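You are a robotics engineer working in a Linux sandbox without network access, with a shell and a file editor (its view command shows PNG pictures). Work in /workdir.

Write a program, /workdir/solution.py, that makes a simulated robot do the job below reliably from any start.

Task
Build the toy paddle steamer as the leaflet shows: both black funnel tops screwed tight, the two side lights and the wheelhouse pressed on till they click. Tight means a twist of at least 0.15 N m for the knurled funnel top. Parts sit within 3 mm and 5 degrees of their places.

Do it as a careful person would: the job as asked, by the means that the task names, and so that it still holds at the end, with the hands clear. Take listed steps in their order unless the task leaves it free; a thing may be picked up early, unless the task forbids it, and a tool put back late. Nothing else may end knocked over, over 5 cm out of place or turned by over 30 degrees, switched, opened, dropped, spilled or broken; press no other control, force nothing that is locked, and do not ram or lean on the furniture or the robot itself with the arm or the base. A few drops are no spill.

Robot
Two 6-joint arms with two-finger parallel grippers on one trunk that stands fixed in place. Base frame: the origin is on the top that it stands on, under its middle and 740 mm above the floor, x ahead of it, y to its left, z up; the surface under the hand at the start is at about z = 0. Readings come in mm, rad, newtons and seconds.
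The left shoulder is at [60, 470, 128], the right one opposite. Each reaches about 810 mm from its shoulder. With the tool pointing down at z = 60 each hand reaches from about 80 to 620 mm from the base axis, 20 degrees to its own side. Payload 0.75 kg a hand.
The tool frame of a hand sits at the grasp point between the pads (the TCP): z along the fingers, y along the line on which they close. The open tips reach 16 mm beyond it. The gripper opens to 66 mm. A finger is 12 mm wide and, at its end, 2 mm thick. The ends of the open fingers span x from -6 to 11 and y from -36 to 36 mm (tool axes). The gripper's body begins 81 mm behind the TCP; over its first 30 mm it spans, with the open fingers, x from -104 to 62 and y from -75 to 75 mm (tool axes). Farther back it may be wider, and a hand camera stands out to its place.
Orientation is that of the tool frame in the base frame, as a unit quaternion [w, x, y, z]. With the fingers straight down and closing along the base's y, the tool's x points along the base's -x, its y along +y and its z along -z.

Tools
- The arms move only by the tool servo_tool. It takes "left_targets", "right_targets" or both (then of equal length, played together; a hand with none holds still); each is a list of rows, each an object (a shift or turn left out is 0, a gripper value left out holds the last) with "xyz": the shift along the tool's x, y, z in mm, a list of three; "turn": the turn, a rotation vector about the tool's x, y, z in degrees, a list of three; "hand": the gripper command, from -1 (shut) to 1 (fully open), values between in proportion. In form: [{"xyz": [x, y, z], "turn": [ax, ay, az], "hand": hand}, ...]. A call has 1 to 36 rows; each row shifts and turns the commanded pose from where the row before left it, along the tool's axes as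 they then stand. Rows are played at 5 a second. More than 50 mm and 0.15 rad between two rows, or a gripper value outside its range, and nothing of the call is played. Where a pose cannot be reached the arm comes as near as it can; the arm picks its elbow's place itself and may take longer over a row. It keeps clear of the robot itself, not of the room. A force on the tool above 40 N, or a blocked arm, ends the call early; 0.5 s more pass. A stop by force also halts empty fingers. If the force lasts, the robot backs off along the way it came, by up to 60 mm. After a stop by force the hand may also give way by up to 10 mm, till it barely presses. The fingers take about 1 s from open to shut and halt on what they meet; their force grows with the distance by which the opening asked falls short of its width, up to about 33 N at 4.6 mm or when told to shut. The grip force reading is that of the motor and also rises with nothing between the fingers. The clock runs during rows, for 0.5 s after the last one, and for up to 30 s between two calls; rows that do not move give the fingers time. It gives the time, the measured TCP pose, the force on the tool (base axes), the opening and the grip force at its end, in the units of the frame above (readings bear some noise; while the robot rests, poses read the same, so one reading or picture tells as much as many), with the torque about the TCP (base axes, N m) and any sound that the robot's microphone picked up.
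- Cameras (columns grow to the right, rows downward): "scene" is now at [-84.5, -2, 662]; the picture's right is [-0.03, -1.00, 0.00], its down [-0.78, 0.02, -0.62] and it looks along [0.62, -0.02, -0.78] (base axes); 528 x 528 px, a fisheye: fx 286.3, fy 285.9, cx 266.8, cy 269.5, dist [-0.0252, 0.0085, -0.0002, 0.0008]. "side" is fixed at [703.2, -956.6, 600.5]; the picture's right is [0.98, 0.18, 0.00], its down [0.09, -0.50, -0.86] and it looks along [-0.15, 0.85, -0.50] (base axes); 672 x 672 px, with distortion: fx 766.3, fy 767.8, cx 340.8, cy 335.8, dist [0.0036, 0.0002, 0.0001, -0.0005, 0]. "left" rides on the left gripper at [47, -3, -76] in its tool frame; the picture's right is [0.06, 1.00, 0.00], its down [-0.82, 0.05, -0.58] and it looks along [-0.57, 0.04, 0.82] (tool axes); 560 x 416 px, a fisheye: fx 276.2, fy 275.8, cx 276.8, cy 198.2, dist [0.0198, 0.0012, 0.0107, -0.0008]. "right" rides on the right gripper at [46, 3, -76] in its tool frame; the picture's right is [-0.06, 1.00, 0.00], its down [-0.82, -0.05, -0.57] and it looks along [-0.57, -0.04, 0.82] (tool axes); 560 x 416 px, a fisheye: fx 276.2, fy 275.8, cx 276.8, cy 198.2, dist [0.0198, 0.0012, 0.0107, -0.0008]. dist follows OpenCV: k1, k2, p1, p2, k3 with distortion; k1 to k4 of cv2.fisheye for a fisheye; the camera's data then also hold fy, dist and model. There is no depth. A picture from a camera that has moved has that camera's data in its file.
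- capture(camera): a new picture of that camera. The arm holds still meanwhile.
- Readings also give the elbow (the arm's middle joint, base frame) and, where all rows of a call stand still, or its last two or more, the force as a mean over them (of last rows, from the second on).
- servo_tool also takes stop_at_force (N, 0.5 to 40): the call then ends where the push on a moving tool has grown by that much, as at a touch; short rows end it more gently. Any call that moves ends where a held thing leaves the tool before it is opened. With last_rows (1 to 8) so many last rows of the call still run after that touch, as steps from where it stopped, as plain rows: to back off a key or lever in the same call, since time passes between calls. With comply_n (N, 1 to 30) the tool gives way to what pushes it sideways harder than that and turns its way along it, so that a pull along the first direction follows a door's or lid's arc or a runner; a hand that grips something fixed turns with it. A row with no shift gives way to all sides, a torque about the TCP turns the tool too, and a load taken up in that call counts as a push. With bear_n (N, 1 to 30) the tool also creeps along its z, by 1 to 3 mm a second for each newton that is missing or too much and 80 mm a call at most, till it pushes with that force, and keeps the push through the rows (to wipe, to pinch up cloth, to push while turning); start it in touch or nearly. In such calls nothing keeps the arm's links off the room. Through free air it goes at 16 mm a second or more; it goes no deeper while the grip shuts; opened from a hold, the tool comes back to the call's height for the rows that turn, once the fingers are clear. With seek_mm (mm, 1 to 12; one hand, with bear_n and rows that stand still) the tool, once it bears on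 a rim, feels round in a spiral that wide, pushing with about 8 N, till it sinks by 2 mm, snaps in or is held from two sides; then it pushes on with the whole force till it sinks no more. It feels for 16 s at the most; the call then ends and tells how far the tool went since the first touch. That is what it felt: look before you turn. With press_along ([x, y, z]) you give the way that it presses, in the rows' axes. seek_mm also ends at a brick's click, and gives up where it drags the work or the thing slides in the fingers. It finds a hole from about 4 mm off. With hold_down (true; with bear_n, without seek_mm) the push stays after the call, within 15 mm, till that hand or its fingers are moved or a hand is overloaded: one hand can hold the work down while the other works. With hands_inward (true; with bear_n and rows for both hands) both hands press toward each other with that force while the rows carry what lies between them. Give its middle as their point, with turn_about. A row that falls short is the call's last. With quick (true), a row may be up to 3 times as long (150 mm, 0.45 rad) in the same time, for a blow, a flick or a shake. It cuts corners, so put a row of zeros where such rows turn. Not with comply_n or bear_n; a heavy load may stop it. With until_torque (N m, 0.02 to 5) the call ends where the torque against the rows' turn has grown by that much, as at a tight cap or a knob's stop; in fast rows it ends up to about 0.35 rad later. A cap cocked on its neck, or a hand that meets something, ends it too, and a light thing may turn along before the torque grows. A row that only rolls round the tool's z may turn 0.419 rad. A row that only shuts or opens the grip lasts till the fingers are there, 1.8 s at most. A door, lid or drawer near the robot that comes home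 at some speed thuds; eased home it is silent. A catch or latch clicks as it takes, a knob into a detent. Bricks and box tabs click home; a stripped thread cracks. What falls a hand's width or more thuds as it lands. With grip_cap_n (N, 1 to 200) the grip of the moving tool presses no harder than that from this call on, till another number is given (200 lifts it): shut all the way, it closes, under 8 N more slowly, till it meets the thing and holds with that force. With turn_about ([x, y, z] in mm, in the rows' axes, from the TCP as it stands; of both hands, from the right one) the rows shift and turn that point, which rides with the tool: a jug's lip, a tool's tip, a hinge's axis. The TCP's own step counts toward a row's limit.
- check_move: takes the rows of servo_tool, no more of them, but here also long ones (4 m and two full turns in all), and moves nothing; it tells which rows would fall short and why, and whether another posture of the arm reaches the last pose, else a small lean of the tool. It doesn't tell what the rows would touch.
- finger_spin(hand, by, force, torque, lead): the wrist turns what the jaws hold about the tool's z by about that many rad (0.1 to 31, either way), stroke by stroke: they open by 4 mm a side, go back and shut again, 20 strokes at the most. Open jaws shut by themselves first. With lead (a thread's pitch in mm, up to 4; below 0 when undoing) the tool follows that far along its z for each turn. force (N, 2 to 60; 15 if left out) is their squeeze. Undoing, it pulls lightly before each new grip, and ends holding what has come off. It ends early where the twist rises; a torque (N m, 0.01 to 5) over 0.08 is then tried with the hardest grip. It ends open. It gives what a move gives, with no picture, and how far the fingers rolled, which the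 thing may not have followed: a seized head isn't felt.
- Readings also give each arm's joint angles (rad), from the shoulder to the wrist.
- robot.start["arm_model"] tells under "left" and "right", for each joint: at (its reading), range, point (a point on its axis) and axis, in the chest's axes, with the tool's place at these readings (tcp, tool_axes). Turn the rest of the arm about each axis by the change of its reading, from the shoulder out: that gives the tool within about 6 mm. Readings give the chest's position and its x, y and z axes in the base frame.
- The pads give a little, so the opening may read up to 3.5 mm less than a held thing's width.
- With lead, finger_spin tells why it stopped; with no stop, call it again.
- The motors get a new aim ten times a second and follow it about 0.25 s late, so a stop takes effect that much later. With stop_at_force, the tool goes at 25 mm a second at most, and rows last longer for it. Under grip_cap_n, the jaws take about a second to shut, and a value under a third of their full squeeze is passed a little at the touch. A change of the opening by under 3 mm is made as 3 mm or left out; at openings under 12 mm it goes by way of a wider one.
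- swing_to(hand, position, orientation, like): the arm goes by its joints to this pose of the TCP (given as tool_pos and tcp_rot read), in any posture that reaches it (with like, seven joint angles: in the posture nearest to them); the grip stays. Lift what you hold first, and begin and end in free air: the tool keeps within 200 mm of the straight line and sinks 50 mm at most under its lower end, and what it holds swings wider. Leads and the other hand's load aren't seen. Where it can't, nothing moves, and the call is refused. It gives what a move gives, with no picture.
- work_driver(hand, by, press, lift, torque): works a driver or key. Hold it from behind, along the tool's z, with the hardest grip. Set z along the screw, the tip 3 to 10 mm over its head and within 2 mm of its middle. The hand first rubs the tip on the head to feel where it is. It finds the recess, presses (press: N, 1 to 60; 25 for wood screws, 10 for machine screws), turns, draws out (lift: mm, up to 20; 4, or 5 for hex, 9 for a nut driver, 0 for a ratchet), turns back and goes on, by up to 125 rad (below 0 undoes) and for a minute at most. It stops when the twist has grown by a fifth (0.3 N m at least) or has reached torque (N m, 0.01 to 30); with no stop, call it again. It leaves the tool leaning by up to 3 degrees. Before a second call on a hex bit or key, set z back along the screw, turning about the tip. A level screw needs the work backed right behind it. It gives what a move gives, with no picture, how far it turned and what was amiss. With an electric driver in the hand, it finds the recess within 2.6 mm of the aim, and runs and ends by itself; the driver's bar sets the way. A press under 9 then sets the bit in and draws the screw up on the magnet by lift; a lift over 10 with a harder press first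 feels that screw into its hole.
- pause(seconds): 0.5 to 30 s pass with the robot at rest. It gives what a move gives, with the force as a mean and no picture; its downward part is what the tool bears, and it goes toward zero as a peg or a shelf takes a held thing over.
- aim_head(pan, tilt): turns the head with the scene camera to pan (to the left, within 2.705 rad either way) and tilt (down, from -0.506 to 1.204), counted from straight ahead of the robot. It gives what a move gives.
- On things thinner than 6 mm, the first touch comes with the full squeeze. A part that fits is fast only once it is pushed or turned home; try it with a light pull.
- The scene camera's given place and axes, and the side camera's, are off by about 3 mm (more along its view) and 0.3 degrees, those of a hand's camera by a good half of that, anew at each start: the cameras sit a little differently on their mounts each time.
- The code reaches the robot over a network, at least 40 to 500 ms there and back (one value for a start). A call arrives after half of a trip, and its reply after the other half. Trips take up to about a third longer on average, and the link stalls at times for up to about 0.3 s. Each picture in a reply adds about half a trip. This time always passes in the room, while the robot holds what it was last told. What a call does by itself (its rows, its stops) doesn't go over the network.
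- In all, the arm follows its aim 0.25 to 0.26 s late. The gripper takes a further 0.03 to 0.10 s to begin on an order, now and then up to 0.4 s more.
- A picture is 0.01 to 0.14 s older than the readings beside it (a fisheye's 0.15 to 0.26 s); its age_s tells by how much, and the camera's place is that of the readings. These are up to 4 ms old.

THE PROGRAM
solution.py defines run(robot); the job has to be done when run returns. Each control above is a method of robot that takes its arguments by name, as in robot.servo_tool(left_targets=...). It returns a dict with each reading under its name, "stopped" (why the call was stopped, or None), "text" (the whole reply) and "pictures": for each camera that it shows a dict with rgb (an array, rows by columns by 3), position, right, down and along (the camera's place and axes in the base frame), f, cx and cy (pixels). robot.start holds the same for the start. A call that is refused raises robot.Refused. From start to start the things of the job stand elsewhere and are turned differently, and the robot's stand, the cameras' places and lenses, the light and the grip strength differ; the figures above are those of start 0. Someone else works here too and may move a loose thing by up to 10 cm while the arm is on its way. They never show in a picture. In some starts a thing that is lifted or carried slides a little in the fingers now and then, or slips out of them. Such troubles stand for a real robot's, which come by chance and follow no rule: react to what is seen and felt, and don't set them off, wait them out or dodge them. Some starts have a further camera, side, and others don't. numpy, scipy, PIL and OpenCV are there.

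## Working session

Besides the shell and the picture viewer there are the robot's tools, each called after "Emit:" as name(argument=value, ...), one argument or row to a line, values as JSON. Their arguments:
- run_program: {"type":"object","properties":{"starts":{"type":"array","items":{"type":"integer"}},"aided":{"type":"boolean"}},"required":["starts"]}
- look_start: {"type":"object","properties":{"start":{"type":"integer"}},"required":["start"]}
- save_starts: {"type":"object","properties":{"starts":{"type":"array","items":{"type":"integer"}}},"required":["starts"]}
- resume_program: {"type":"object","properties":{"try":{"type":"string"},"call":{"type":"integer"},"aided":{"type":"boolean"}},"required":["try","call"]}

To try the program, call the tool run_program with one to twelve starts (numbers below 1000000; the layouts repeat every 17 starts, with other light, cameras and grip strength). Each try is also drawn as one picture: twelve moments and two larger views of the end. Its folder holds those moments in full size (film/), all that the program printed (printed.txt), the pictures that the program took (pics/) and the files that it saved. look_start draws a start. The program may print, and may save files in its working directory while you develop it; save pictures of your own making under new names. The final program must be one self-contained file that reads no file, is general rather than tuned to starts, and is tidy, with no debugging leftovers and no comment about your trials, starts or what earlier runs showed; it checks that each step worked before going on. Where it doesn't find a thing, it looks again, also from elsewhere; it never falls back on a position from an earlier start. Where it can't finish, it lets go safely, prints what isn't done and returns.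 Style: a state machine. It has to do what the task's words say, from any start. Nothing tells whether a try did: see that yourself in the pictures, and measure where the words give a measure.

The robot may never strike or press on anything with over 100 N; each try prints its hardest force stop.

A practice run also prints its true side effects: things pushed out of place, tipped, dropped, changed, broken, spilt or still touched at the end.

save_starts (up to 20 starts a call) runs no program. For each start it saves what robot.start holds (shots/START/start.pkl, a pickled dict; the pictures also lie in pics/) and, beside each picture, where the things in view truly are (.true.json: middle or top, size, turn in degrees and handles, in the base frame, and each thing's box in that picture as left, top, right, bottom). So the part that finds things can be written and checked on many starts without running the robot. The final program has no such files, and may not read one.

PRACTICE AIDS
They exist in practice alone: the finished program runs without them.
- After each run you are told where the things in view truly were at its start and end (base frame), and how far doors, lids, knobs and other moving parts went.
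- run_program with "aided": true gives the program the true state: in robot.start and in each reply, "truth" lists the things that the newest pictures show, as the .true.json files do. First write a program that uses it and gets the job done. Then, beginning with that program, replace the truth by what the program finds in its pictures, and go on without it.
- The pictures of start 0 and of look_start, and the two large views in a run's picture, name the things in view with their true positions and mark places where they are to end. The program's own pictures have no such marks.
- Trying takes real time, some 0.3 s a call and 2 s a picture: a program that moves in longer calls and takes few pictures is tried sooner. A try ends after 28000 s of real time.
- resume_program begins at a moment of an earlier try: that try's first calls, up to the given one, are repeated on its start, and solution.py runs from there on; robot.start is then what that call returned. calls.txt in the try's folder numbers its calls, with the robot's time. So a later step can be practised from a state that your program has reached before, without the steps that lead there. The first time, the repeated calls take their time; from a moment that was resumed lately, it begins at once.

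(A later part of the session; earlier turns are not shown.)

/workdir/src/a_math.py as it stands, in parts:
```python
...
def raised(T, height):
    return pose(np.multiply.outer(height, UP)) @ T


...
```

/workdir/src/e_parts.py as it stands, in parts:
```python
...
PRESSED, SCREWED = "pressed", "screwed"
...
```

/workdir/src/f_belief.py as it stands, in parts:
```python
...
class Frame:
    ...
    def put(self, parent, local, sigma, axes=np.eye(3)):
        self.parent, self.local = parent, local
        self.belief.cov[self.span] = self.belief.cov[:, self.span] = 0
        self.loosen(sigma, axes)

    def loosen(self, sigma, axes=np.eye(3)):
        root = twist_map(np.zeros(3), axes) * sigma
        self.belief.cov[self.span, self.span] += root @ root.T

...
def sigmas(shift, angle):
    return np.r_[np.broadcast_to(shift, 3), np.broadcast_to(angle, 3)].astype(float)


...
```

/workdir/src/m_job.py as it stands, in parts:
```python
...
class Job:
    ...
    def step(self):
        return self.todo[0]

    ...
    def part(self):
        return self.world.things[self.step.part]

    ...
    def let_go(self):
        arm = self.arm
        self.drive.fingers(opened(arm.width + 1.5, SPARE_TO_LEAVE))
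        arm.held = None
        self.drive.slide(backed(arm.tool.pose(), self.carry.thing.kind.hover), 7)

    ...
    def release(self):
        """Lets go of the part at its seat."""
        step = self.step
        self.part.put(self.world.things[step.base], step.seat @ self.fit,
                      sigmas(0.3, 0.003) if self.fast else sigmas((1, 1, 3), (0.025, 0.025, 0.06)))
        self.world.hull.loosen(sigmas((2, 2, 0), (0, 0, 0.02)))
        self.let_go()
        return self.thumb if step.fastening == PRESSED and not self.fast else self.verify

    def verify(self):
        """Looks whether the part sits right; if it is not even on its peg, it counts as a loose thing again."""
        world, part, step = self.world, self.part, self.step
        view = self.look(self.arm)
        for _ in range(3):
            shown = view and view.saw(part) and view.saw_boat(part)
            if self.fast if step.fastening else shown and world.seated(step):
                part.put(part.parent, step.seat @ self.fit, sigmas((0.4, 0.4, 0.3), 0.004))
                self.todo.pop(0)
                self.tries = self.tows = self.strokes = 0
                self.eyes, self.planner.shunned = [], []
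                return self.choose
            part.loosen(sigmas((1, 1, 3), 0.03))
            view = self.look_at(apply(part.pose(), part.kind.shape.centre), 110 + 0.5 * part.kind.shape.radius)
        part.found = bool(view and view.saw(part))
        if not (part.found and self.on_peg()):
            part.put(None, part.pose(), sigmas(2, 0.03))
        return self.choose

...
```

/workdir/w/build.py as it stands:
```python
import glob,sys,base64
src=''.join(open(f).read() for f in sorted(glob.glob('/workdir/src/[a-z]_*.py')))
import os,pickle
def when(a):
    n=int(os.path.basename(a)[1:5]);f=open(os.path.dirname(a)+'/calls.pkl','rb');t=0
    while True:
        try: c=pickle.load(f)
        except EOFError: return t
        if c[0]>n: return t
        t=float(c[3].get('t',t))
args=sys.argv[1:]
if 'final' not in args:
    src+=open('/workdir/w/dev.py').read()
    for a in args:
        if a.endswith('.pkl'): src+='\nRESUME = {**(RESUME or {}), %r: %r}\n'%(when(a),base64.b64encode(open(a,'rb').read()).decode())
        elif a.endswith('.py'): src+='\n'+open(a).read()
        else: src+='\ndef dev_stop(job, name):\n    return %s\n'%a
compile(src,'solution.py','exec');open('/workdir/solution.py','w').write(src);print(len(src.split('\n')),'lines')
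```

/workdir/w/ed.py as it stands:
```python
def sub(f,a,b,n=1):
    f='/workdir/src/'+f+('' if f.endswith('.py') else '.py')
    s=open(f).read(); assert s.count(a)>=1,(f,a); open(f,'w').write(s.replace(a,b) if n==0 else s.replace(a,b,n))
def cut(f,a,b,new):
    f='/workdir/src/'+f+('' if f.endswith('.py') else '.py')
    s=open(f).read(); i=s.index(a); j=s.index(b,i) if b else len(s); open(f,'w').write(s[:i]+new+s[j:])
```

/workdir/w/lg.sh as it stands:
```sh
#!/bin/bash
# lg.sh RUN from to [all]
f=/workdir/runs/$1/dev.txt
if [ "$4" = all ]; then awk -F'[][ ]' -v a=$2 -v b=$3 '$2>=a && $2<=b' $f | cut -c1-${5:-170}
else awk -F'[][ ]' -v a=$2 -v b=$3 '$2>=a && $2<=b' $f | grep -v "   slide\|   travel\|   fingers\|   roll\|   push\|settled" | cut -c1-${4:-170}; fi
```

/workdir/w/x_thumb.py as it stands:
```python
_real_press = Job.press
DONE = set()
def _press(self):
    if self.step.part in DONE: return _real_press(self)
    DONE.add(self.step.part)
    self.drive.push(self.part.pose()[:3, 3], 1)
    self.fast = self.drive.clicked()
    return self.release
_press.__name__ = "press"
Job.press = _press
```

Emit:
resume_program(
  try="027_start40",
  call=175,
)

```text
start 40: the program ran to its end; ended at 466 s after 91 calls; force stops 0; side effects: none; picture: runs/030_start40/film.png
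truly, at the start (base frame, mm): steamer hull middle [492.0, -16.0, 68.0], turned 11.0 degrees; toy boiler middle [552.0, -280.0, 25.0], turned 86.0 degrees; paddle wheel middle [647.0, -288.0, 27.0], turned 86.0 degrees; steamer deck middle [444.0, -343.0, 27.0], turned -99.0 degrees; steamer cabin middle [638.0, -420.0, 21.0], turned 86.0 degrees; cabin roof middle [544.0, -403.0, 21.0], turned 86.0 degrees; steamer funnel middle [370.0, 184.0, 20.0], turned -175.0 degrees; steamer funnel middle [379.0, 254.0, 20.0], turned -125.0 degrees; life ring middle [595.0, 309.0, 9.0], turned -180.0 degrees; flag mast middle [458.0, 357.0, 54.0], turned 90.0 degrees; toy captain middle [500.0, 364.0, 23.0], turned -122.0 degrees; toy sailor middle [590.0, 210.0, 23.0], turned -167.0 degrees; knurled funnel top middle [519.0, 233.0, 12.0], turned 90.0 degrees; knurled funnel top middle [546.0, 174.0, 8.0], turned 29.0 degrees; red side light middle [587.0, 258.0, 12.0], turned -3.0 degrees; green side light middle [665.0, 236.0, 12.0], turned 86.0 degrees
truly, at the end (base frame, mm): steamer hull middle [357.0, -13.0, 68.0], turned 83.0 degrees; toy boiler middle [356.0, -28.0, 41.0], turned 133.0 degrees; paddle wheel middle [342.0, -155.0, 29.0], turned 84.0 degrees; steamer deck middle [444.0, -343.0, 27.0], turned -99.0 degrees; steamer cabin middle [638.0, -420.0, 21.0], turned 86.0 degrees; cabin roof middle [544.0, -403.0, 21.0], turned 86.0 degrees; steamer funnel middle [370.0, 184.0, 20.0], turned -175.0 degrees; steamer funnel middle [379.0, 254.0, 20.0], turned -125.0 degrees; life ring middle [595.0, 309.0, 9.0], turned -180.0 degrees; flag mast middle [458.0, 357.0, 54.0], turned 90.0 degrees; toy captain middle [500.0, 364.0, 23.0], turned -122.0 degrees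; toy sailor middle [590.0, 210.0, 23.0], turned -167.0 degrees; knurled funnel top middle [519.0, 233.0, 12.0], turned 90.0 degrees; knurled funnel top middle [546.0, 174.0, 8.0], turned 29.0 degrees; red side light middle [322.0, 33.0, 46.0], turned -98.0 degrees; green side light middle [402.0, 24.0, 46.0], turned 119.0 degrees
t 465 calls 266 pics 49 real 301 left 12
```

```bash
cd /workdir/w; ./lg.sh 030_start40 175 400 all 130 | grep -v "travel\|look" | awk '/THUMB|PRESS/{p=1} /CHOOSE/{print;p=0} p' | head -90
```

```text
[175 0] PRESS green light try 2.0 h 5.1 [352.1 -28.8  82.4]
[176 332]     push 1 moved [-1.1  1.2  0.2] F [-7.9 10.8 -2.6]
[176 332] RELEASE green light try 2.0 h 5.3 [352.1 -28.8  82.4]
[177 333]     fingers 24.3 -> 24.8
[178 335]     slide l by [ 0.4  1.3 45. ] off [-1.   0.3 -1.3] ang 1 F [ 0.5 -1.2 -4.3]
[178 335] THUMB green light try 2.0 h 0.0 [352.1 -28.8  82.4]
[181 338]     fingers 6.4 -> 5.8
[182 340]     slide l by [ -2.1  -0.5 -26.9] off [-1.6 -2.   2.4] ang 5 F [ 1.7 -0.3  3.5]
[183 341]     slide l by [ 1.6  2.  -5.4] off [ 1.  -0.3  0.7] ang 4 F [ 0.5 -1.3  2.8]
[186 344]     slide l by [-1.6 -2.   0.5] off [ 1.5  1.8 -0.6] ang 8 F [ 6.7 -6.   6.9]
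[188 346]     settled 0.8 in 6 off [ 0.2  0.1 -0.3] ang 12
[189 347]     slide l by [-0.2 -0.1 -6.7] off [ 1.  -0.3  6.7] ang 11 F [ 2.4 -1.4  9.4] touch
[190 348]     push 6 moved [ 0.5  1.6 -0.8] F [ 5.6 -6.7 13. ]
[191 349]     push 11 moved [-0.5  0.9 -0.6] F [ 5.8 -8.8 16.6]
[192 350]    !! servo_tool None ['heard: snap']
[192 350]     push 16 moved [-0.4 -0.3 -3.3] F [ 2.8 -4.3 16.3]
[193 352]     push 1 moved [-0.1  0.2  0.3] F [ 2.4 -2.9 -0.3]
[194 353]     slide l by [-0.5  0.5 25. ] off [ 0.1  0.7 -0.3] ang 3 F [ 0.   0.5 -3.2]
[194 353] VERIFY green light try 2.0 h 0.7 [350.3 -28.9  83.5]
[196 354] CHOOSE red light try 0.0 h -21.7 [350.3 -29.   83.5]
[221 401] CHOOSE red light try 1.0 h -33.4 [349.8 -26.4  83.7]
[248 444] PRESS red light try 2.0 h 6.1 [350.2 -26.6  83.8]
[249 445]     push 1 moved [-0.6  0.8  0.2] F [-0.7  2.  -0.2]
[249 445] RELEASE red light try 2.0 h 6.3 [350.2 -26.6  83.8]
[250 446]     fingers 24.5 -> 25.0
[251 449]     slide l by [ 1.  -2.7 44.9] off [ 0.   1.6 -2.7] ang 8 F [ 0.1 -0.2 -5.1]
[251 449] THUMB red light try 2.0 h 0.0 [350.2 -26.6  83.8]
[254 452]     fingers 6.4 -> 6.0
[255 453]     slide l by [ -2.4   2.2 -21.9] off [-0.3 -0.1  0.1] ang 4 F [  9.1 -12.7   0.2]
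[256 454]     slide l by [ 0.3  0.1 -3.1] off [-0.9  0.2  1.9] ang 3 F [ 0.9 -0.4  2.7]
[257 455]     settled 0.8 in 2 off [-0.9  0.2  1.5] ang 3
[258 457]     slide l by [ 0.9 -0.3 -8.5] off [0.  0.3 4.2] ang 3 F [-1.3  0.5  8. ] touch
[259 458]     push 6 moved [-0.   0.1 -0.3] F [ 3.6 -4.5 11.5]
[260 459]     push 11 moved [-0.5  0.  -1.2] F [-0.4  2.6 13.8]
[261 460]     push 16 moved [-0.  0. -1.] F [ 0.4 -0.1 18.3]
[262 461]    !! servo_tool None ['heard: snap']
[262 461]     push 20 moved [-0.2  0.2 -3.9] F [ 3.1 -5.6 22.5]
[263 462]     push 1 moved [ 0.7 -0.6  1.5] F [-0.6  0.9  0.3]
[264 464]     slide l by [ 0.8 -1.8 24.9] off [-0.1  0.2 -1.5] ang 5 F [-0.8 -1.6 -5.9]
[264 464] VERIFY red light try 2.0 h 3.8 [349.9 -24.7  83.5]
[266 465] CHOOSE deck try 0.0 h -20.9 [349.8 -24.8  83.5]
```

```bash
cd /workdir/w; python - <<'EOF'
from ed import *
cut('m_job','        step = self.step\n        self.part.put(self.world.things[step.base]','    def verify','''        step = self.step
        proud = step.fastening == PRESSED and not self.fast
        self.part.put(self.world.things[step.base], raised(step.seat, proud * step.slide / 2) @ self.fit,
                      sigmas(0.3, 0.003) if self.fast else sigmas((1, 1, 3), (0.025, 0.025, 0.06)))
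        self.world.hull.loosen(sigmas((2, 2, 0), (0, 0, 0.02)))
        self.let_go()
        return self.thumb if proud else self.verify

''')
EOF
cp x_thumb.py x_thumb3.py; cat >> x_thumb3.py <<'EOF'
def _thumb(self): return self.verify
_thumb.__name__ = "thumb"
Job.thumb = _thumb
EOF
python build.py "name == 'choose' and job.step.part == 'red light' or job.setbacks > 3 or DEV['calls'] > 260" ../runs/027_start40/s0175_press.pkl x_thumb3.py
```

```text
2817 lines
```

Emit:
resume_program(
  try="027_start40",
  call=175,
)

```text
start 40: the program ran to its end; ended at 393 s after 35 calls; force stops 0; side effects: none; picture: runs/031_start40/film.png
truly, at the start (base frame, mm): steamer hull middle [492.0, -16.0, 68.0], turned 11.0 degrees; toy boiler middle [552.0, -280.0, 25.0], turned 86.0 degrees; paddle wheel middle [647.0, -288.0, 27.0], turned 86.0 degrees; steamer deck middle [444.0, -343.0, 27.0], turned -99.0 degrees; steamer cabin middle [638.0, -420.0, 21.0], turned 86.0 degrees; cabin roof middle [544.0, -403.0, 21.0], turned 86.0 degrees; steamer funnel middle [370.0, 184.0, 20.0], turned -175.0 degrees; steamer funnel middle [379.0, 254.0, 20.0], turned -125.0 degrees; life ring middle [595.0, 309.0, 9.0], turned -180.0 degrees; flag mast middle [458.0, 357.0, 54.0], turned 90.0 degrees; toy captain middle [500.0, 364.0, 23.0], turned -122.0 degrees; toy sailor middle [590.0, 210.0, 23.0], turned -167.0 degrees; knurled funnel top middle [519.0, 233.0, 12.0], turned 90.0 degrees; knurled funnel top middle [546.0, 174.0, 8.0], turned 29.0 degrees; red side light middle [587.0, 258.0, 12.0], turned -3.0 degrees; green side light middle [665.0, 236.0, 12.0], turned 86.0 degrees
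truly, at the end (base frame, mm): steamer hull middle [356.0, -15.0, 68.0], turned 84.0 degrees; toy boiler middle [355.0, -30.0, 41.0], turned 134.0 degrees; paddle wheel middle [342.0, -157.0, 29.0], turned 84.0 degrees; steamer deck middle [444.0, -343.0, 27.0], turned -99.0 degrees; steamer cabin middle [638.0, -420.0, 21.0], turned 86.0 degrees; cabin roof middle [544.0, -403.0, 21.0], turned 86.0 degrees; steamer funnel middle [370.0, 184.0, 20.0], turned -175.0 degrees; steamer funnel middle [379.0, 254.0, 20.0], turned -125.0 degrees; life ring middle [595.0, 309.0, 9.0], turned -180.0 degrees; flag mast middle [458.0, 357.0, 54.0], turned 90.0 degrees; toy captain middle [500.0, 364.0, 23.0], turned -122.0 degrees; toy sailor middle [590.0, 210.0, 23.0], turned -167.0 degrees; knurled funnel top middle [519.0, 233.0, 12.0], turned 90.0 degrees; knurled funnel top middle [546.0, 174.0, 8.0], turned 29.0 degrees; red side light middle [587.0, 258.0, 12.0], turned -3.0 degrees; green side light middle [401.0, 22.0, 46.0], turned 121.0 degrees
t 392 calls 210 pics 42 real 119 left 13
```

```bash
cd /workdir/w; ./lg.sh 031_start40 175 400 all 150 | grep -v "travel\|slide\|settled" | head -50
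```

```text
[175 0] PRESS green light try 2.0 h 5.1 [352.1 -28.8  82.4]
[176 332]     push 1 moved [-1.1  1.2  0.2] F [-7.9 10.8 -2.6]
[176 332] RELEASE green light try 2.0 h 5.3 [352.1 -28.8  82.4]
[177 333]     fingers 24.3 -> 24.8
[178 335] THUMB green light try 2.0 h 4.5 [352.1 -28.8  82.4]
[178 335] VERIFY green light try 2.0 h 4.5 [352.1 -28.8  82.4]
[180 336]   look v036 left hull:0.72 mast:0.51 wheelho:0.57 greenli:0.73 foretop:0.97 captain:0.70 liferin:0.89 smalltr:0.56
[183 343]   look v037 left hull:0.77 deck:0.64 paddlew:0.55 boiler:0.81 cabin:0.79 roof:0.71 greenli:0.75 afttop:0.55 bigtray:0.66
[187 352]   look v038 right hull:0.74 aftfunn:0.51 boiler:0.61 wheelho:0.62 greenli:0.73 afttop:0.68 foretop:0.96 sailor:0.70 smalltr:0.76 bigtray:0.6
[190 359]   look v039 right hull:0.67 boiler:0.53 mast:0.55 aftfunn:0.68 forefun:0.67 greenli:0.87 afttop:0.59 sailor:0.63 smalltr:0.69
[190 359] CHOOSE green light try 2.0 h 5.6 [350.7 -29.2  83.6]
[190 359] INSPECT green light try 3.0 h 5.6 [350.7 -29.2  83.6]
[194 369]   look v040 left hull:0.73 paddlew:0.69 boiler:0.71 wheelho:0.74 cabin:0.48! foretop:0.96 afttop:0.43 greenli:0.84 sailor:0.80 redligh:0.77 
[194 369]   plan green light left cost 1.3 lean 7 griptilt 10 w 16.0 at [396.  21.  62.] stop None 0.6s
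[194 369] TAKE green light try 3.0 h 5.1 [350.6 -29.3  83.6]
[197 376]   look v041 left hull:0.71 paddlew:0.67 deck:0.56 boiler:0.81 greenli:0.63 bigtray:0.65
[202 383]     fingers 0.0 -> 14.8
[202 383] PRESS green light try 3.0 h 5.1 [350.6 -29.4  83.6]
[203 384]     push 6 moved [-0.1 -0.  -0.6] F [ 6.7 -8.8 13.5]
[204 386]     push 11 moved [ 0.  -0.2 -0.8] F [ 3.2 -5.8 12.2]
[205 387]    !! servo_tool None ['heard: snap']
[205 387]     push 16 moved [-0.   0.3 -3.1] F [-2.1  0.  16.6]
[206 388]     push 1 moved [0.  0.2 0.1] F [-8. 10.  0.]
[206 388] RELEASE green light try 3.0 h 5.1 [350.6 -29.4  83.6]
[207 389]     fingers 24.3 -> 24.8
[208 391] VERIFY green light try 3.0 h 0.0 [350.6 -29.4  83.6]
[210 392]   look v042 left hull:0.70 paddlew:0.67 boiler:0.78 greenli:0.75
[210 392] CHOOSE red light try 0.0 h -21.8 [349.8 -29.5  83.9]
[210 392] END [('boiler', array([ 0.2, -0.2, -0.7]), 0.2), ('paddle wheel', array([ 0.4, -0.6, -0.3]), 0.0), ('green light', array([0., 0., 0.]), 0.0)
```

```bash
cd /workdir; cp -r src old/src_032; cd w; python build.py "job.setbacks >= 12 or DEV['t'] > 2400"; wc -l ../solution.py ../src/*.py; cat build.py; ls ../runs | tail -20
```

```text
2801 lines
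  2800 ../solution.py
   118 ../src/a_math.py
   143 ../src/b_colour.py
   208 ../src/c_shape.py
    87 ../src/d_edges.py
   191 ../src/e_parts.py
   104 ../src/f_belief.py
   173 ../src/g_arm.py
   342 ../src/h_see.py
    98 ../src/i_world.py
   272 ../src/j_plan.py
   170 ../src/k_harbour.py
   189 ../src/l_drive.py
   550 ../src/m_job.py
  5445 total
import glob,sys,base64
src=''.join(open(f).read() for f in sorted(glob.glob('/workdir/src/[a-z]_*.py')))
import os,pickle
def when(a):
    n=int(os.path.basename(a)[1:5]);f=open(os.path.dirname(a)+'/calls.pkl','rb');t=0
    while True:
        try: c=pickle.load(f)
        except EOFError: return t
        if c[0]>n: return t
        t=float(c[3].get('t',t))
args=sys.argv[1:]
if 'final' not in args:
    src+=open('/workdir/w/dev.py').read()
    for a in args:
        if a.endswith('.pkl'): src+='\nRESUME = {**(RESUME or {}), %r: %r}\n'%(when(a),base64.b64encode(open(a,'rb').read()).decode())
        elif a.endswith('.py'): src+='\n'+open(a).read()
        else: src+='\ndef dev_stop(job, name):\n    return %s\n'%a
compile(src,'solution.py','exec');open('/workdir/solution.py','w').write(src);print(len(src.split('\n')),'lines')
026_start38
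026_start39
026_start41
026_start47
027_start36
027_start40
027_start42
027_start43
027_start44
027_start45
027_start46
027_start50
027_start54
027_start55
027_start58
027_start64
028_start40
029_start40
030_start40
031_start40
```

```bash
cd /workdir; cat src/m_job.py
```

```text
# ---------------------------------------------------------------------------
# The job: a state machine whose states are methods, each returning the next
# ---------------------------------------------------------------------------

HEAD_AIMS = [(0, 0.85), (0.45, 0.8), (-0.45, 0.8), (0, 1.1)]
MOST_TRIES, MOST_TOWS, MOST_STROKES, MOST_LOOKS, MOST_SETBACKS, MOST_LENIENCE = 10, 6, 9, 40, 40, 0.12
PITCH, STROKE, AXLE = 2.0, 2.6, np.array([0, 0, 10.0])
PRESSES = (6, 11, 16, 20, 24, 28, 31)
PECKS = [(0, 0), (0, 0), (1.5, 0), (-1.5, 0), (0, 1.5), (0, -1.5)]


class Job:
    def __init__(self, robot):
        self.robot = robot
        self.world = World(robot.start)
        self.planner = Planner(self.world)
        self.drives = {arm: Drive(robot, self.world, arm) for arm in self.world.arms}
        self.todo = list(STEPS)
        self.tries = self.tows = self.strokes = self.setbacks = 0
        self.carry = self.course = self.lifted_from = self.fit = None
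        self.fast = self.stalled = False
        self.eyes = []

    def run(self, state):
        while state:
            try:
                state = state()
            except Setback:
                state = self.recover

    @property
    def step(self):
        return self.todo[0]

    @property
    def part(self):
        return self.world.things[self.step.part]

    @property
    def arm(self):
        return self.carry.arm

    @property
    def drive(self):
        return self.drives[self.arm]

    # Moving and looking

    def go(self, arm, goal, opening=None):
        """Takes an arm to a posture, after parking the other one."""
        if goal is not PARKED:
            self.park(self.world.other(arm))
        path = self.planner.path(arm, goal, max(arm.width, opening or 0))
        if path is None:
            raise NoPath("no free path")
        self.drives[arm].travel(path, opening)

    def park(self, arm):
        if norm(arm.q - PARKED) > 0.2:
            self.go(arm, PARKED)

    def go_to(self, arm, T, opening=None):
        self.go(arm, arm.angles(T), opening)

    def look(self, arm):
        self.drives[arm].call("pause", seconds=0.5)
        view = self.world.view(arm.name, self.robot.capture(camera=arm.name)["pictures"][arm.name])
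        view.take_stock(arm)
        return view

    def look_at(self, point, distance):
        """Looks at a point with an empty hand, from somewhere else than the last times."""
        arm, T = self.planner.viewpoint(point, distance, self.eyes)
        if arm is None:
            return None
        self.eyes.append((T @ arm.camera.local)[:3, 3])
        try:
            self.go_to(arm, T, FULL_OPENING)
        except Setback:
            return None
        return self.look(arm)

    def look_around(self):
        """Parks the arms, and looks from the head for the hull and the furniture."""
        world = self.world
        wanted = [thing for thing in world.things.values() if thing.kind in FURNITURE + (HULL,)]
        for arm in world.arms:
            self.park(arm)
        drive = self.drives[world.arms[0]]
        for pan, tilt in HEAD_AIMS:
            drive.call("aim_head", pan=pan, tilt=tilt)
            drive.call("pause", seconds=0.5)
            view = world.view("scene", self.robot.capture(camera="scene")["pictures"]["scene"])
            view.follow_all(wanted)
            world.hull.found = view.saw(world.hull)
            view.discover(wanted)
            if not world.hull.found and world.hull.pose()[:3, 3].any():
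                view.hunt(world.hull)
            if all(thing.found for thing in wanted):
                break

    def search(self, wanted):
        """Looks over the table, nearest first to where the things should be, till they are all found."""
        world = self.world
        x, y = grid(np.arange(230, 680, 110), np.arange(-680, 681, 170))
        spots = np.c_[x, y, np.full(len(x), 10.0)]
        spots = spots[gaps([thing.placed() for thing in world.known() if thing.kind in (EASEL, BIN)], spots, 0) > 15]
        visited, looks = np.zeros((0, 3)), dict.fromkeys(wanted, 0)
        while len(visited) < MOST_LOOKS and not all(thing.found for thing in wanted):
            thing = min(wanted, key=lambda thing: (thing.found, looks[thing] // 4))
            thing.lenience = min(thing.lenience + 0.015, MOST_LENIENCE)
            looks[thing] += 1
            likely = world.likely_place(thing)
            choices = np.vstack([likely, spots])
            visits = (np.linalg.norm(choices[:, None] - visited, axis=2) < 50).sum(1)
            visited = np.vstack([visited, choices[(np.linalg.norm(choices - likely, axis=1) + 90 * visits ** 2).argmin()]])
            self.look_at(visited[-1], 170 + 0.8 * thing.kind.shape.radius)

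    # States

    def survey(self):
        """Lifts the hands aside, and finds everything on the table."""
        for arm, drive in self.drives.items():
            path = densely([arm.q, arm.q + 0.3 * LIFT, PARKED + 0.15 * LIFT, PARKED], 45)[1:]
            drive.travel(np.minimum(path, HIGHEST), FULL_OPENING)
            drive.fix_aim()
        self.look_around()
        if not self.world.things["easel"].found:
            return self.finish
        self.search([thing for thing in self.world.things.values() if thing.kind not in FURNITURE])
        return self.choose

    def choose(self):
        """Takes up the leaflet's next step, moving the hull first if it lies badly."""
        world = self.world
        if not self.todo or self.tries >= MOST_TRIES:
            return self.finish
        self.tries += 1
        self.planner.restless = np.clip(self.tries - 3, 0, 3)
        self.part.lenience = min(0.04 * (self.tries - 1), MOST_LENIENCE)
        if not world.hull.found:
            self.look_around()
        self.search([world.hull, self.part])
        if not (world.hull.found and self.part.found):
            return self.finish
        if self.tows < MOST_TOWS:
            self.carry, self.course = Harbour(world).plan(self.planner, self.todo, self.stalled)
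            if self.carry:
                return self.tow
        return self.inspect

    def tow(self):
        """Carries the hull along its course."""
        arm, drive, hull = self.arm, self.drive, self.world.hull
        self.tows, self.tries = self.tows + 1, self.tries - 1
        self.grasp()
        hold = inverse(arm.tool.pose()) @ hull.pose()
        hull.put(arm.tool, hold, sigmas(1, 0.01))
        tools, height = self.course @ inverse(hold), self.course[0, 2, 3]
        self.stalled = not self.stalled
        try:
            drive.slide(raised(arm.tool.pose(), height), 4)
            drive.settle(tools[0], 2, tries=2)
            drive.travel(densely([arm.q, *arm.angles(tools[1:])], 14)[1:])
            drive.settle(raised(tools[-1], min(height, 30) - height), 2, tries=2 * (height > 30))
            drive.settle(raised(tools[-1], 6 - height), 2, tries=2)
            self.stalled = False
        finally:
            lowered = raised(arm.tool.pose(), -2 - hull.pose()[2, 3])
            hull.put(None, station_poses(station(hull.pose())), sigmas((6, 6, 0.3), (0.003, 0.003, 0.1)))
            drive.slide(lowered, 3, free=False)
        self.let_go()
        self.look(arm)
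        return self.choose

    def inspect(self):
        """Has a good look at the part, and plans how to carry it."""
        part = self.part
        view = self.look_at(apply(part.pose(), part.kind.shape.centre), 120 + 0.7 * part.kind.shape.radius)
        if view and part.found:
            view.reconsider(part)
        if not (view and view.saw(part)):
            part.found = part.found and self.tries % 3 != 0
            return self.choose
        self.carry = self.planner.carry(self.step)
        if self.carry:
            return self.take
        seatable = any(self.planner.seat_costs(arm, self.step).min() < BRUSHING_COST for arm in self.world.arms)
        return self.rake if seatable and part.parent is None and part.kind is not MAST and self.tries > 1 else self.choose

    def rake(self):
        """Sweeps a part that no grip can get at out into the open, with the tips of the shut fingers."""
        part = self.part
        arm, start, sweep = self.planner.raking(part)
        if arm is None:
            return self.choose
        drive, before = self.drives[arm], part.pose()
        self.go_to(arm, raised(start, 35), FULL_OPENING)
        missed = self.look(arm).missed(part)
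        shift = (part.pose() - before)[:3, 3]
        if missed or norm(shift) > 12:
            return self.choose
        start = pose(shift) @ start
        drive.fingers(0)
        drive.settle(raised(start, 8), 1.2)
        drive.slide(raised(start, -1), 3, free=False)
        drive.slide(pose(sweep) @ raised(start, -1), 4, free=False)
        swept = pose(sweep - RUN_UP * unit(sweep)) @ part.pose()
        part.put(None, swept, resting_sigmas(part.kind, swept, 10))
        self.world.doubt_trays()
        drive.slide(raised(arm.tool.pose(), 35), 5, free=False)
        return self.choose

    def grasp(self):
        """Closes the hand on the thing to be carried, if it is still where it was."""
        arm, drive, carry, thing = self.arm, self.drive, self.carry, self.carry.thing
        planned = thing.pose() @ carry.grip
        self.go_to(arm, backed(planned, thing.kind.hover), FULL_OPENING)
        missed = self.look(arm).missed(thing)
        twist = difference(thing.pose() @ carry.grip, planned)
        if missed or norm(twist[:3]) > 12 or norm(twist[3:]) > 0.2:
            raise Setback("the thing is not where it was")
        target = thing.pose() @ carry.grip
        drive.slide(backed(target, 18), opening=opened(carry.width, SPARE_TO_TAKE))
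        drive.settle(backed(target, 18), 1.5)
        self.planner.shunned.append(target)
        drive.slide(target, 5)
        drive.settle(target, 0.9, tries=4)
        if drive.miss(target, TIP) > 3.5:
            raise Setback("the hand does not get to the thing")
        drive.fingers(0)
        if abs(arm.width + 1.3 - carry.width) > 2.2:
            raise Setback("the fingers did not close on the thing alone")
        self.planner.shunned.pop()

    def take(self):
        """Picks the part up; one that is on its peg or thread already is only gripped anew."""
        arm, part = self.arm, self.part
        rise, tray = self.planner.rise(part), self.world.tray_wall_under(part)
        self.grasp()
        self.drive.heard, self.fast = "", False
        if part.rides_on(self.world.hull):
            return self.press if self.step.fastening == PRESSED else self.wind_back
        hold = inverse(arm.tool.pose()) @ part.pose()
        pinch = apply(hold @ self.carry.grip, TIP)
        part.put(arm.tool, pose((0, -pinch[1], 0)) @ hold, sigmas((1, 0.4, 1), 0.025))
        arm.held = part
        self.lifted_from = arm.tool.pose()
        self.drive.slide(raised(self.lifted_from, rise))
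        view = self.check_hold(1)
        if tray and view.left_its_place(tray):
            return self.put_back
        return self.insert if self.carry.stop is None else self.set_down

    def put_back(self):
        """Leaves a part where it was, as its tray has come along with it."""
        self.tries += MOST_TRIES // 2
        self.world.doubt_trays()
        self.drive.slide(raised(self.lifted_from, -2), 3, free=False)
        self.part.put(None, self.part.pose(), sigmas(2, 0.03))
        self.let_go()
        return self.choose

    def bring(self, goals, rise, care=0):
        """Carries the held part to hang over one of its goals, and returns that goal's pose and tilt."""
        arm = self.arm
        for goal, tilt in self.planner.placings(arm, goals, rise, care):
            with suppress(NoPath):
                self.go_to(arm, raised(goal @ tilt, rise) @ inverse(arm.held.local))
                return goal, tilt
        raise Setback("the part cannot be placed with this grip")

    def check_hold(self, doubt):
        """Looks at the held part, which may have slid down or swung round in the fingers."""
        arm, part = self.arm, self.arm.held
        if arm.width < self.carry.width - 6:
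            raise Setback("the part has left the fingers")
        part.loosen(doubt * sigmas((0.3, 0.1, 0.3), (0.005, 0.03, 0.005)))
        part.loosen(doubt * sigmas((0, 0, 0.6), (0, 0, 0.07 * (part.kind is MAST))), arm.tool.pose()[:3, :3].T)
        return self.look(arm)

    def let_go(self):
        arm = self.arm
        self.drive.fingers(opened(arm.width + 1.5, SPARE_TO_LEAVE))
        arm.held = None
        self.drive.slide(backed(arm.tool.pose(), self.carry.thing.kind.hover), 7)

    def set_down(self):
        """Sets the part down on the table, to take it again with a better grip."""
        arm, part = self.arm, self.part
        stops = [(stop, 2 * RESTAGING_COST) for stop in self.planner.stops(part)]
        stops += [(self.carry.stop, 0)] * (self.carry.stop is not None)
        goal, tilt = self.bring([(stop, tilt, cost + extra) for stop, cost in stops
                                 for tilt, extra in part.kind.landings(stop)], 25)
        self.check_hold(1)
        tool = goal @ tilt @ inverse(part.local)
        self.drive.slide(raised(tool, 5))
        self.drive.settle(raised(tool, 5), 1.5, tries=2)
        self.drive.slide(raised(tool, -1.5), 3, free=False)
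        part.put(None, goal, resting_sigmas(part.kind, goal, 3))
        self.let_go()
        self.look(arm)
        return self.choose

    def insert(self):
        """Lowers the part to its seat; where it lands on a rim, it is lifted and tried a little to one side."""
        drive, step = self.drive, self.step
        seat = self.world.seat(step)
        goals = [(raised(seat, drop), UPRIGHT, drop / 8) for drop in sorted({0, step.drop / 2, step.drop})]
        goal, _ = self.bring(goals, step.slide + 14, step.care)
        drop = goal[2, 3] - seat[2, 3]
        self.fit = inverse(seat) @ raised(goal, -drop)
        end = step.slide - 3 if step.fastening else drop
        rim = step.slide
        for number, peck in enumerate(PECKS):
            self.line_up(rim, peck, 0.3 if number else 1)
            if self.lower(rim, end):
                return {PRESSED: self.press, SCREWED: self.start_thread}.get(step.fastening, self.release)
            rim = min(self.height(), step.slide)
            drive.slide(raised(self.arm.tool.pose(), rim + 6 - self.height()), free=False)
        raise Setback("the part does not go in")

    def tool_at(self, height):
        """The tool's pose with the held part so far above its seat."""
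        return raised(self.world.seat(self.step) @ self.fit, height) @ inverse(self.part.local)

    def height(self):
        return self.part.pose()[2, 3] - self.world.seat(self.step)[2, 3]

    def find_boat(self):
        """Swings a large part aside for a look at the boat that it hides."""
        over = self.tool_at(self.step.slide + 14)
        self.drive.slide(over)
        self.drive.slide(self.planner.peek(self.arm, over), 12)
        seen = self.look(self.arm).saw_boat()
        self.drive.slide(over, 12)
        return seen

    def line_up(self, rim, peck, doubt):
        """Looks and corrects, till the part hangs just over the rim that it has to pass.

        A peck shifts it along the line of sight, where the camera tells least, and across it.
        """
        drive, hidden = self.drive, self.part.kind.large
        seen = hidden and (rim < self.step.slide - 6 or self.find_boat())
        for _ in range(4):
            seen = self.check_hold(doubt).saw_boat() or hidden and seen
            foot, doubt = self.part.local[:3, 3], 0.3
            if not seen or drive.miss(self.tool_at(self.height()), foot) > 25:
                raise Setback("the boat is not where it was")
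            if drive.miss(self.tool_at(rim + 6), foot) < 2.5:
                break
            drive.settle(self.tool_at(max(rim + 6, self.height() - 15)), 1.5, foot, 2)
            drive.settle(self.tool_at(rim + 6), 1.5, foot, 3)
        sight = heading((self.part.pose() - self.arm.camera.pose())[:3, 3])
        target = pose(apply(turn(2, sight), (*peck, 0))) @ self.tool_at(rim + 2.5)
        drive.slide(target)
        drive.settle(target, 0.5, foot)
        if drive.miss(target, foot) > 3:
            raise Setback("the hand does not get to the seat")

    def lower(self, rim, end):
        """Follows the part down to a height; False if it sticks on the way."""
        drive = self.drive
        home = end + np.clip((self.step.slide - end) / 3, 1.5, 3)
        wanted = max(rim - 5, end - 1.5)
        drive.slide(raised(self.arm.tool.pose(), wanted - self.height()), 3, free=False)
        while True:
            if self.height() > max(wanted + 3, end + 1.5):
                drive.push(self.part.pose()[:3, 3], 5)
            if self.height() > max(wanted + 3, home) and not self.coax():
                return False
            if self.height() < home:
                return True
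            wanted = max(end - 1.5, self.height() - np.clip(10 * drive.give(), 6, 20))
            drive.slide(self.tool_at(wanted), 5, free=False)

    def coax(self):
        """Rubs the part about on the rim that it bears on, till it sinks."""
        stuck = self.height()
        for aside in (0, 5, -5, -5, 5):
            self.drive.rub(self.part.pose()[:3, 3], aside)
            if self.height() < stuck - 1.5:
                return True
        return False

    def bear_down(self):
        """Leans on the part, harder and harder, till it clicks or the hand slides past it."""
        drive, part = self.drive, self.part
        home = raised(self.arm.tool.pose(), -self.height())
        with suppress(Setback):
            for force in PRESSES:
                off = (self.arm.tool.pose() - home)[:3, 3]
                if drive.clicked() or norm(off[:2]) > 5 or off[2] < -2.5:
                    break
                drive.push(part.pose()[:3, 3], force)
        drive.push(part.pose()[:3, 3], 1)
        self.fast = drive.clicked()

    def press(self):
        """Presses the held part on till it clicks."""
        self.bear_down()
        return self.release

    def on_peg(self):
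        off = (self.part.pose() - self.world.seat(self.step))[:3, 3]
        return self.step.fastening == PRESSED and norm(off[:2]) < 3 and off[2] < self.step.slide

    def thumb(self):
        """Presses a part that stands on its peg without having clicked, with the fingertips astride its crown."""
        arm, drive, part = self.arm, self.drive, self.part
        if self.look(arm).saw(part) and self.on_peg():
            axes = arm.tool.pose()[:3, :3]
            nail = TIP - (4 * np.clip(10 * axes[2, 0], -1, 1), 0, 0)
            tool = pose(apply(part.pose(), part.kind.shape.high * UP), axes) @ pose(-nail)
            drive.fingers(0.4 * self.carry.width)
            drive.slide(raised(tool, 8))
            drive.settle(raised(tool, 5), 0.8, nail)
            drive.slide(raised(tool, -2), 3, free=False)
            self.bear_down()
            drive.slide(backed(arm.tool.pose(), 25), 7)
        return self.verify

    def start_thread(self):
        """Gives the top its first turn; from then on it is a part of the boat."""
        arm, drive, part = self.arm, self.drive, self.part
        drive.push(part.pose()[:3, 3], 5)
        drive.roll(np.clip(STROKE - arm.q[5], 0.1, 1))
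        part.put(self.world.hull, raised(self.step.seat, self.height()), sigmas((0.3, 0.3, 1), 0.003))
        arm.held = None
        return self.wind_back

    def wind_back(self):
        """Opens the fingers, rolls back, and takes the top lightly about its middle."""
        arm, drive, part, hull = self.arm, self.drive, self.part, self.world.hull
        self.strokes += 1
        if self.strokes % MOST_STROKES == 0:
            raise Setback("the top does not get tight")
        drive.push(part.pose()[:3, 3], 0)
        drive.fingers(opened(self.carry.width, SPARE_TO_TAKE))
        drive.roll(-STROKE - 0.1 - arm.q[5])
        drive.roll(0.1)
        hull.loosen(sigmas((1.5, 1.5, 0), (0, 0, 0.02)))
        part.loosen(sigmas((0, 0, 0.7), 0))
        view = self.look(arm)
        target = pose(part.pose()[:3, 3] + 16 * UP) @ turn(2, heading(-arm.tool.pose()[:3, 0])) @ DOWN
        if not (view.saw(part) or view.saw_boat()) or drive.miss(target, AXLE) > 6:
            raise Setback("the top is not between the fingers")
        drive.settle(target, 0.7, AXLE, 4)
        drive.fingers(0, LIGHT_GRIP)
        return self.screw

    def screw(self):
        """Turns the top down by one stroke, in short pieces near its seat, where the light grip slips."""
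        arm, drive, part = self.arm, self.drive, self.part
        drive.push(part.pose()[:3, 3], 3)
        while arm.q[5] < STROKE - 0.2:
            angle = np.clip(min(2 * np.pi * (self.height() - 1.2) / PITCH, STROKE - arm.q[5]), 0.25, 1.3)
            if abs(arm.width + 1 - self.carry.width) > 3:
                raise Setback("the fingers are not on the top")
            if drive.roll(angle) > SNUG_TWIST:
                return self.tighten
            part.local = raised(part.local, -PITCH * angle / (2 * np.pi))
        return self.wind_back

    def tighten(self):
        """Grips the top hard, leans on it so that the boat stays put, and turns it till the twist is enough."""
        drive = self.drive
        drive.fingers(0)
        drive.push(self.part.pose()[:3, 3], 10)
        for _ in range(12):
            twist = drive.roll(0.025)
            if twist > TIGHT_TWIST:
                break
        if twist < TIGHT_TWIST:
            return self.wind_back
        drive.push(self.part.pose()[:3, 3], 0)
        if self.height() > 2.5:
            raise Setback("the top binds above its seat")
        self.fast = True
        return self.release

    def release(self):
        """Lets go of the part at its seat."""
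        step = self.step
        proud = step.fastening == PRESSED and not self.fast
        self.part.put(self.world.things[step.base], raised(step.seat, proud * step.slide / 2) @ self.fit,
                      sigmas(0.3, 0.003) if self.fast else sigmas((1, 1, 3), (0.025, 0.025, 0.06)))
        self.world.hull.loosen(sigmas((2, 2, 0), (0, 0, 0.02)))
        self.let_go()
        return self.thumb if proud else self.verify

    def verify(self):
        """Looks whether the part sits right; if it is not even on its peg, it counts as a loose thing again."""
        world, part, step = self.world, self.part, self.step
        view = self.look(self.arm)
        for _ in range(3):
            shown = view and view.saw(part) and view.saw_boat(part)
            if self.fast if step.fastening else shown and world.seated(step):
                part.put(part.parent, step.seat @ self.fit, sigmas((0.4, 0.4, 0.3), 0.004))
                self.todo.pop(0)
                self.tries = self.tows = self.strokes = 0
                self.eyes, self.planner.shunned = [], []
                return self.choose
            part.loosen(sigmas((1, 1, 3), 0.03))
            view = self.look_at(apply(part.pose(), part.kind.shape.centre), 110 + 0.5 * part.kind.shape.radius)
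        part.found = bool(view and view.saw(part))
        if not (part.found and self.on_peg()):
            part.put(None, part.pose(), sigmas(2, 0.03))
        return self.choose

    def recover(self):
        """Gets the hand clear after a setback; a part that it still holds is tried again, or else set down."""
        self.setbacks += 1
        if self.setbacks > MOST_SETBACKS:
            return self.finish
        self.world.doubt_trays()
        if self.carry is None:
            return self.choose
        world, arm, part = self.world, self.arm, self.arm.held
        if part and arm.width < self.carry.width - 6:
            part.put(None, part.pose(), 0)
            part.found, arm.held = False, None
        if arm.held is None:
            if arm.width < FULL_OPENING - 1:
                self.let_go()
            return self.choose
        self.tries += 1
        self.drive.slide(raised(arm.tool.pose(), self.planner.rise(part)), 5)
        if not self.look(arm).saw_boat():
            self.look_around()
        return self.insert if self.carry.stop is None and self.tries % 3 and world.hull.found else self.set_down

    def finish(self):
        """Sets down what is still held, takes the hands away, and tells what is left undone."""
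        if self.carry and self.arm.held:
            with suppress(Setback):
                self.set_down()
        for arm in self.world.arms:
            with suppress(Setback):
                self.park(arm)
        if self.todo:
            print("Not done:", ", ".join(step.part for step in self.todo))


def run(robot):
    job = Job(robot)
    job.run(job.survey)
```

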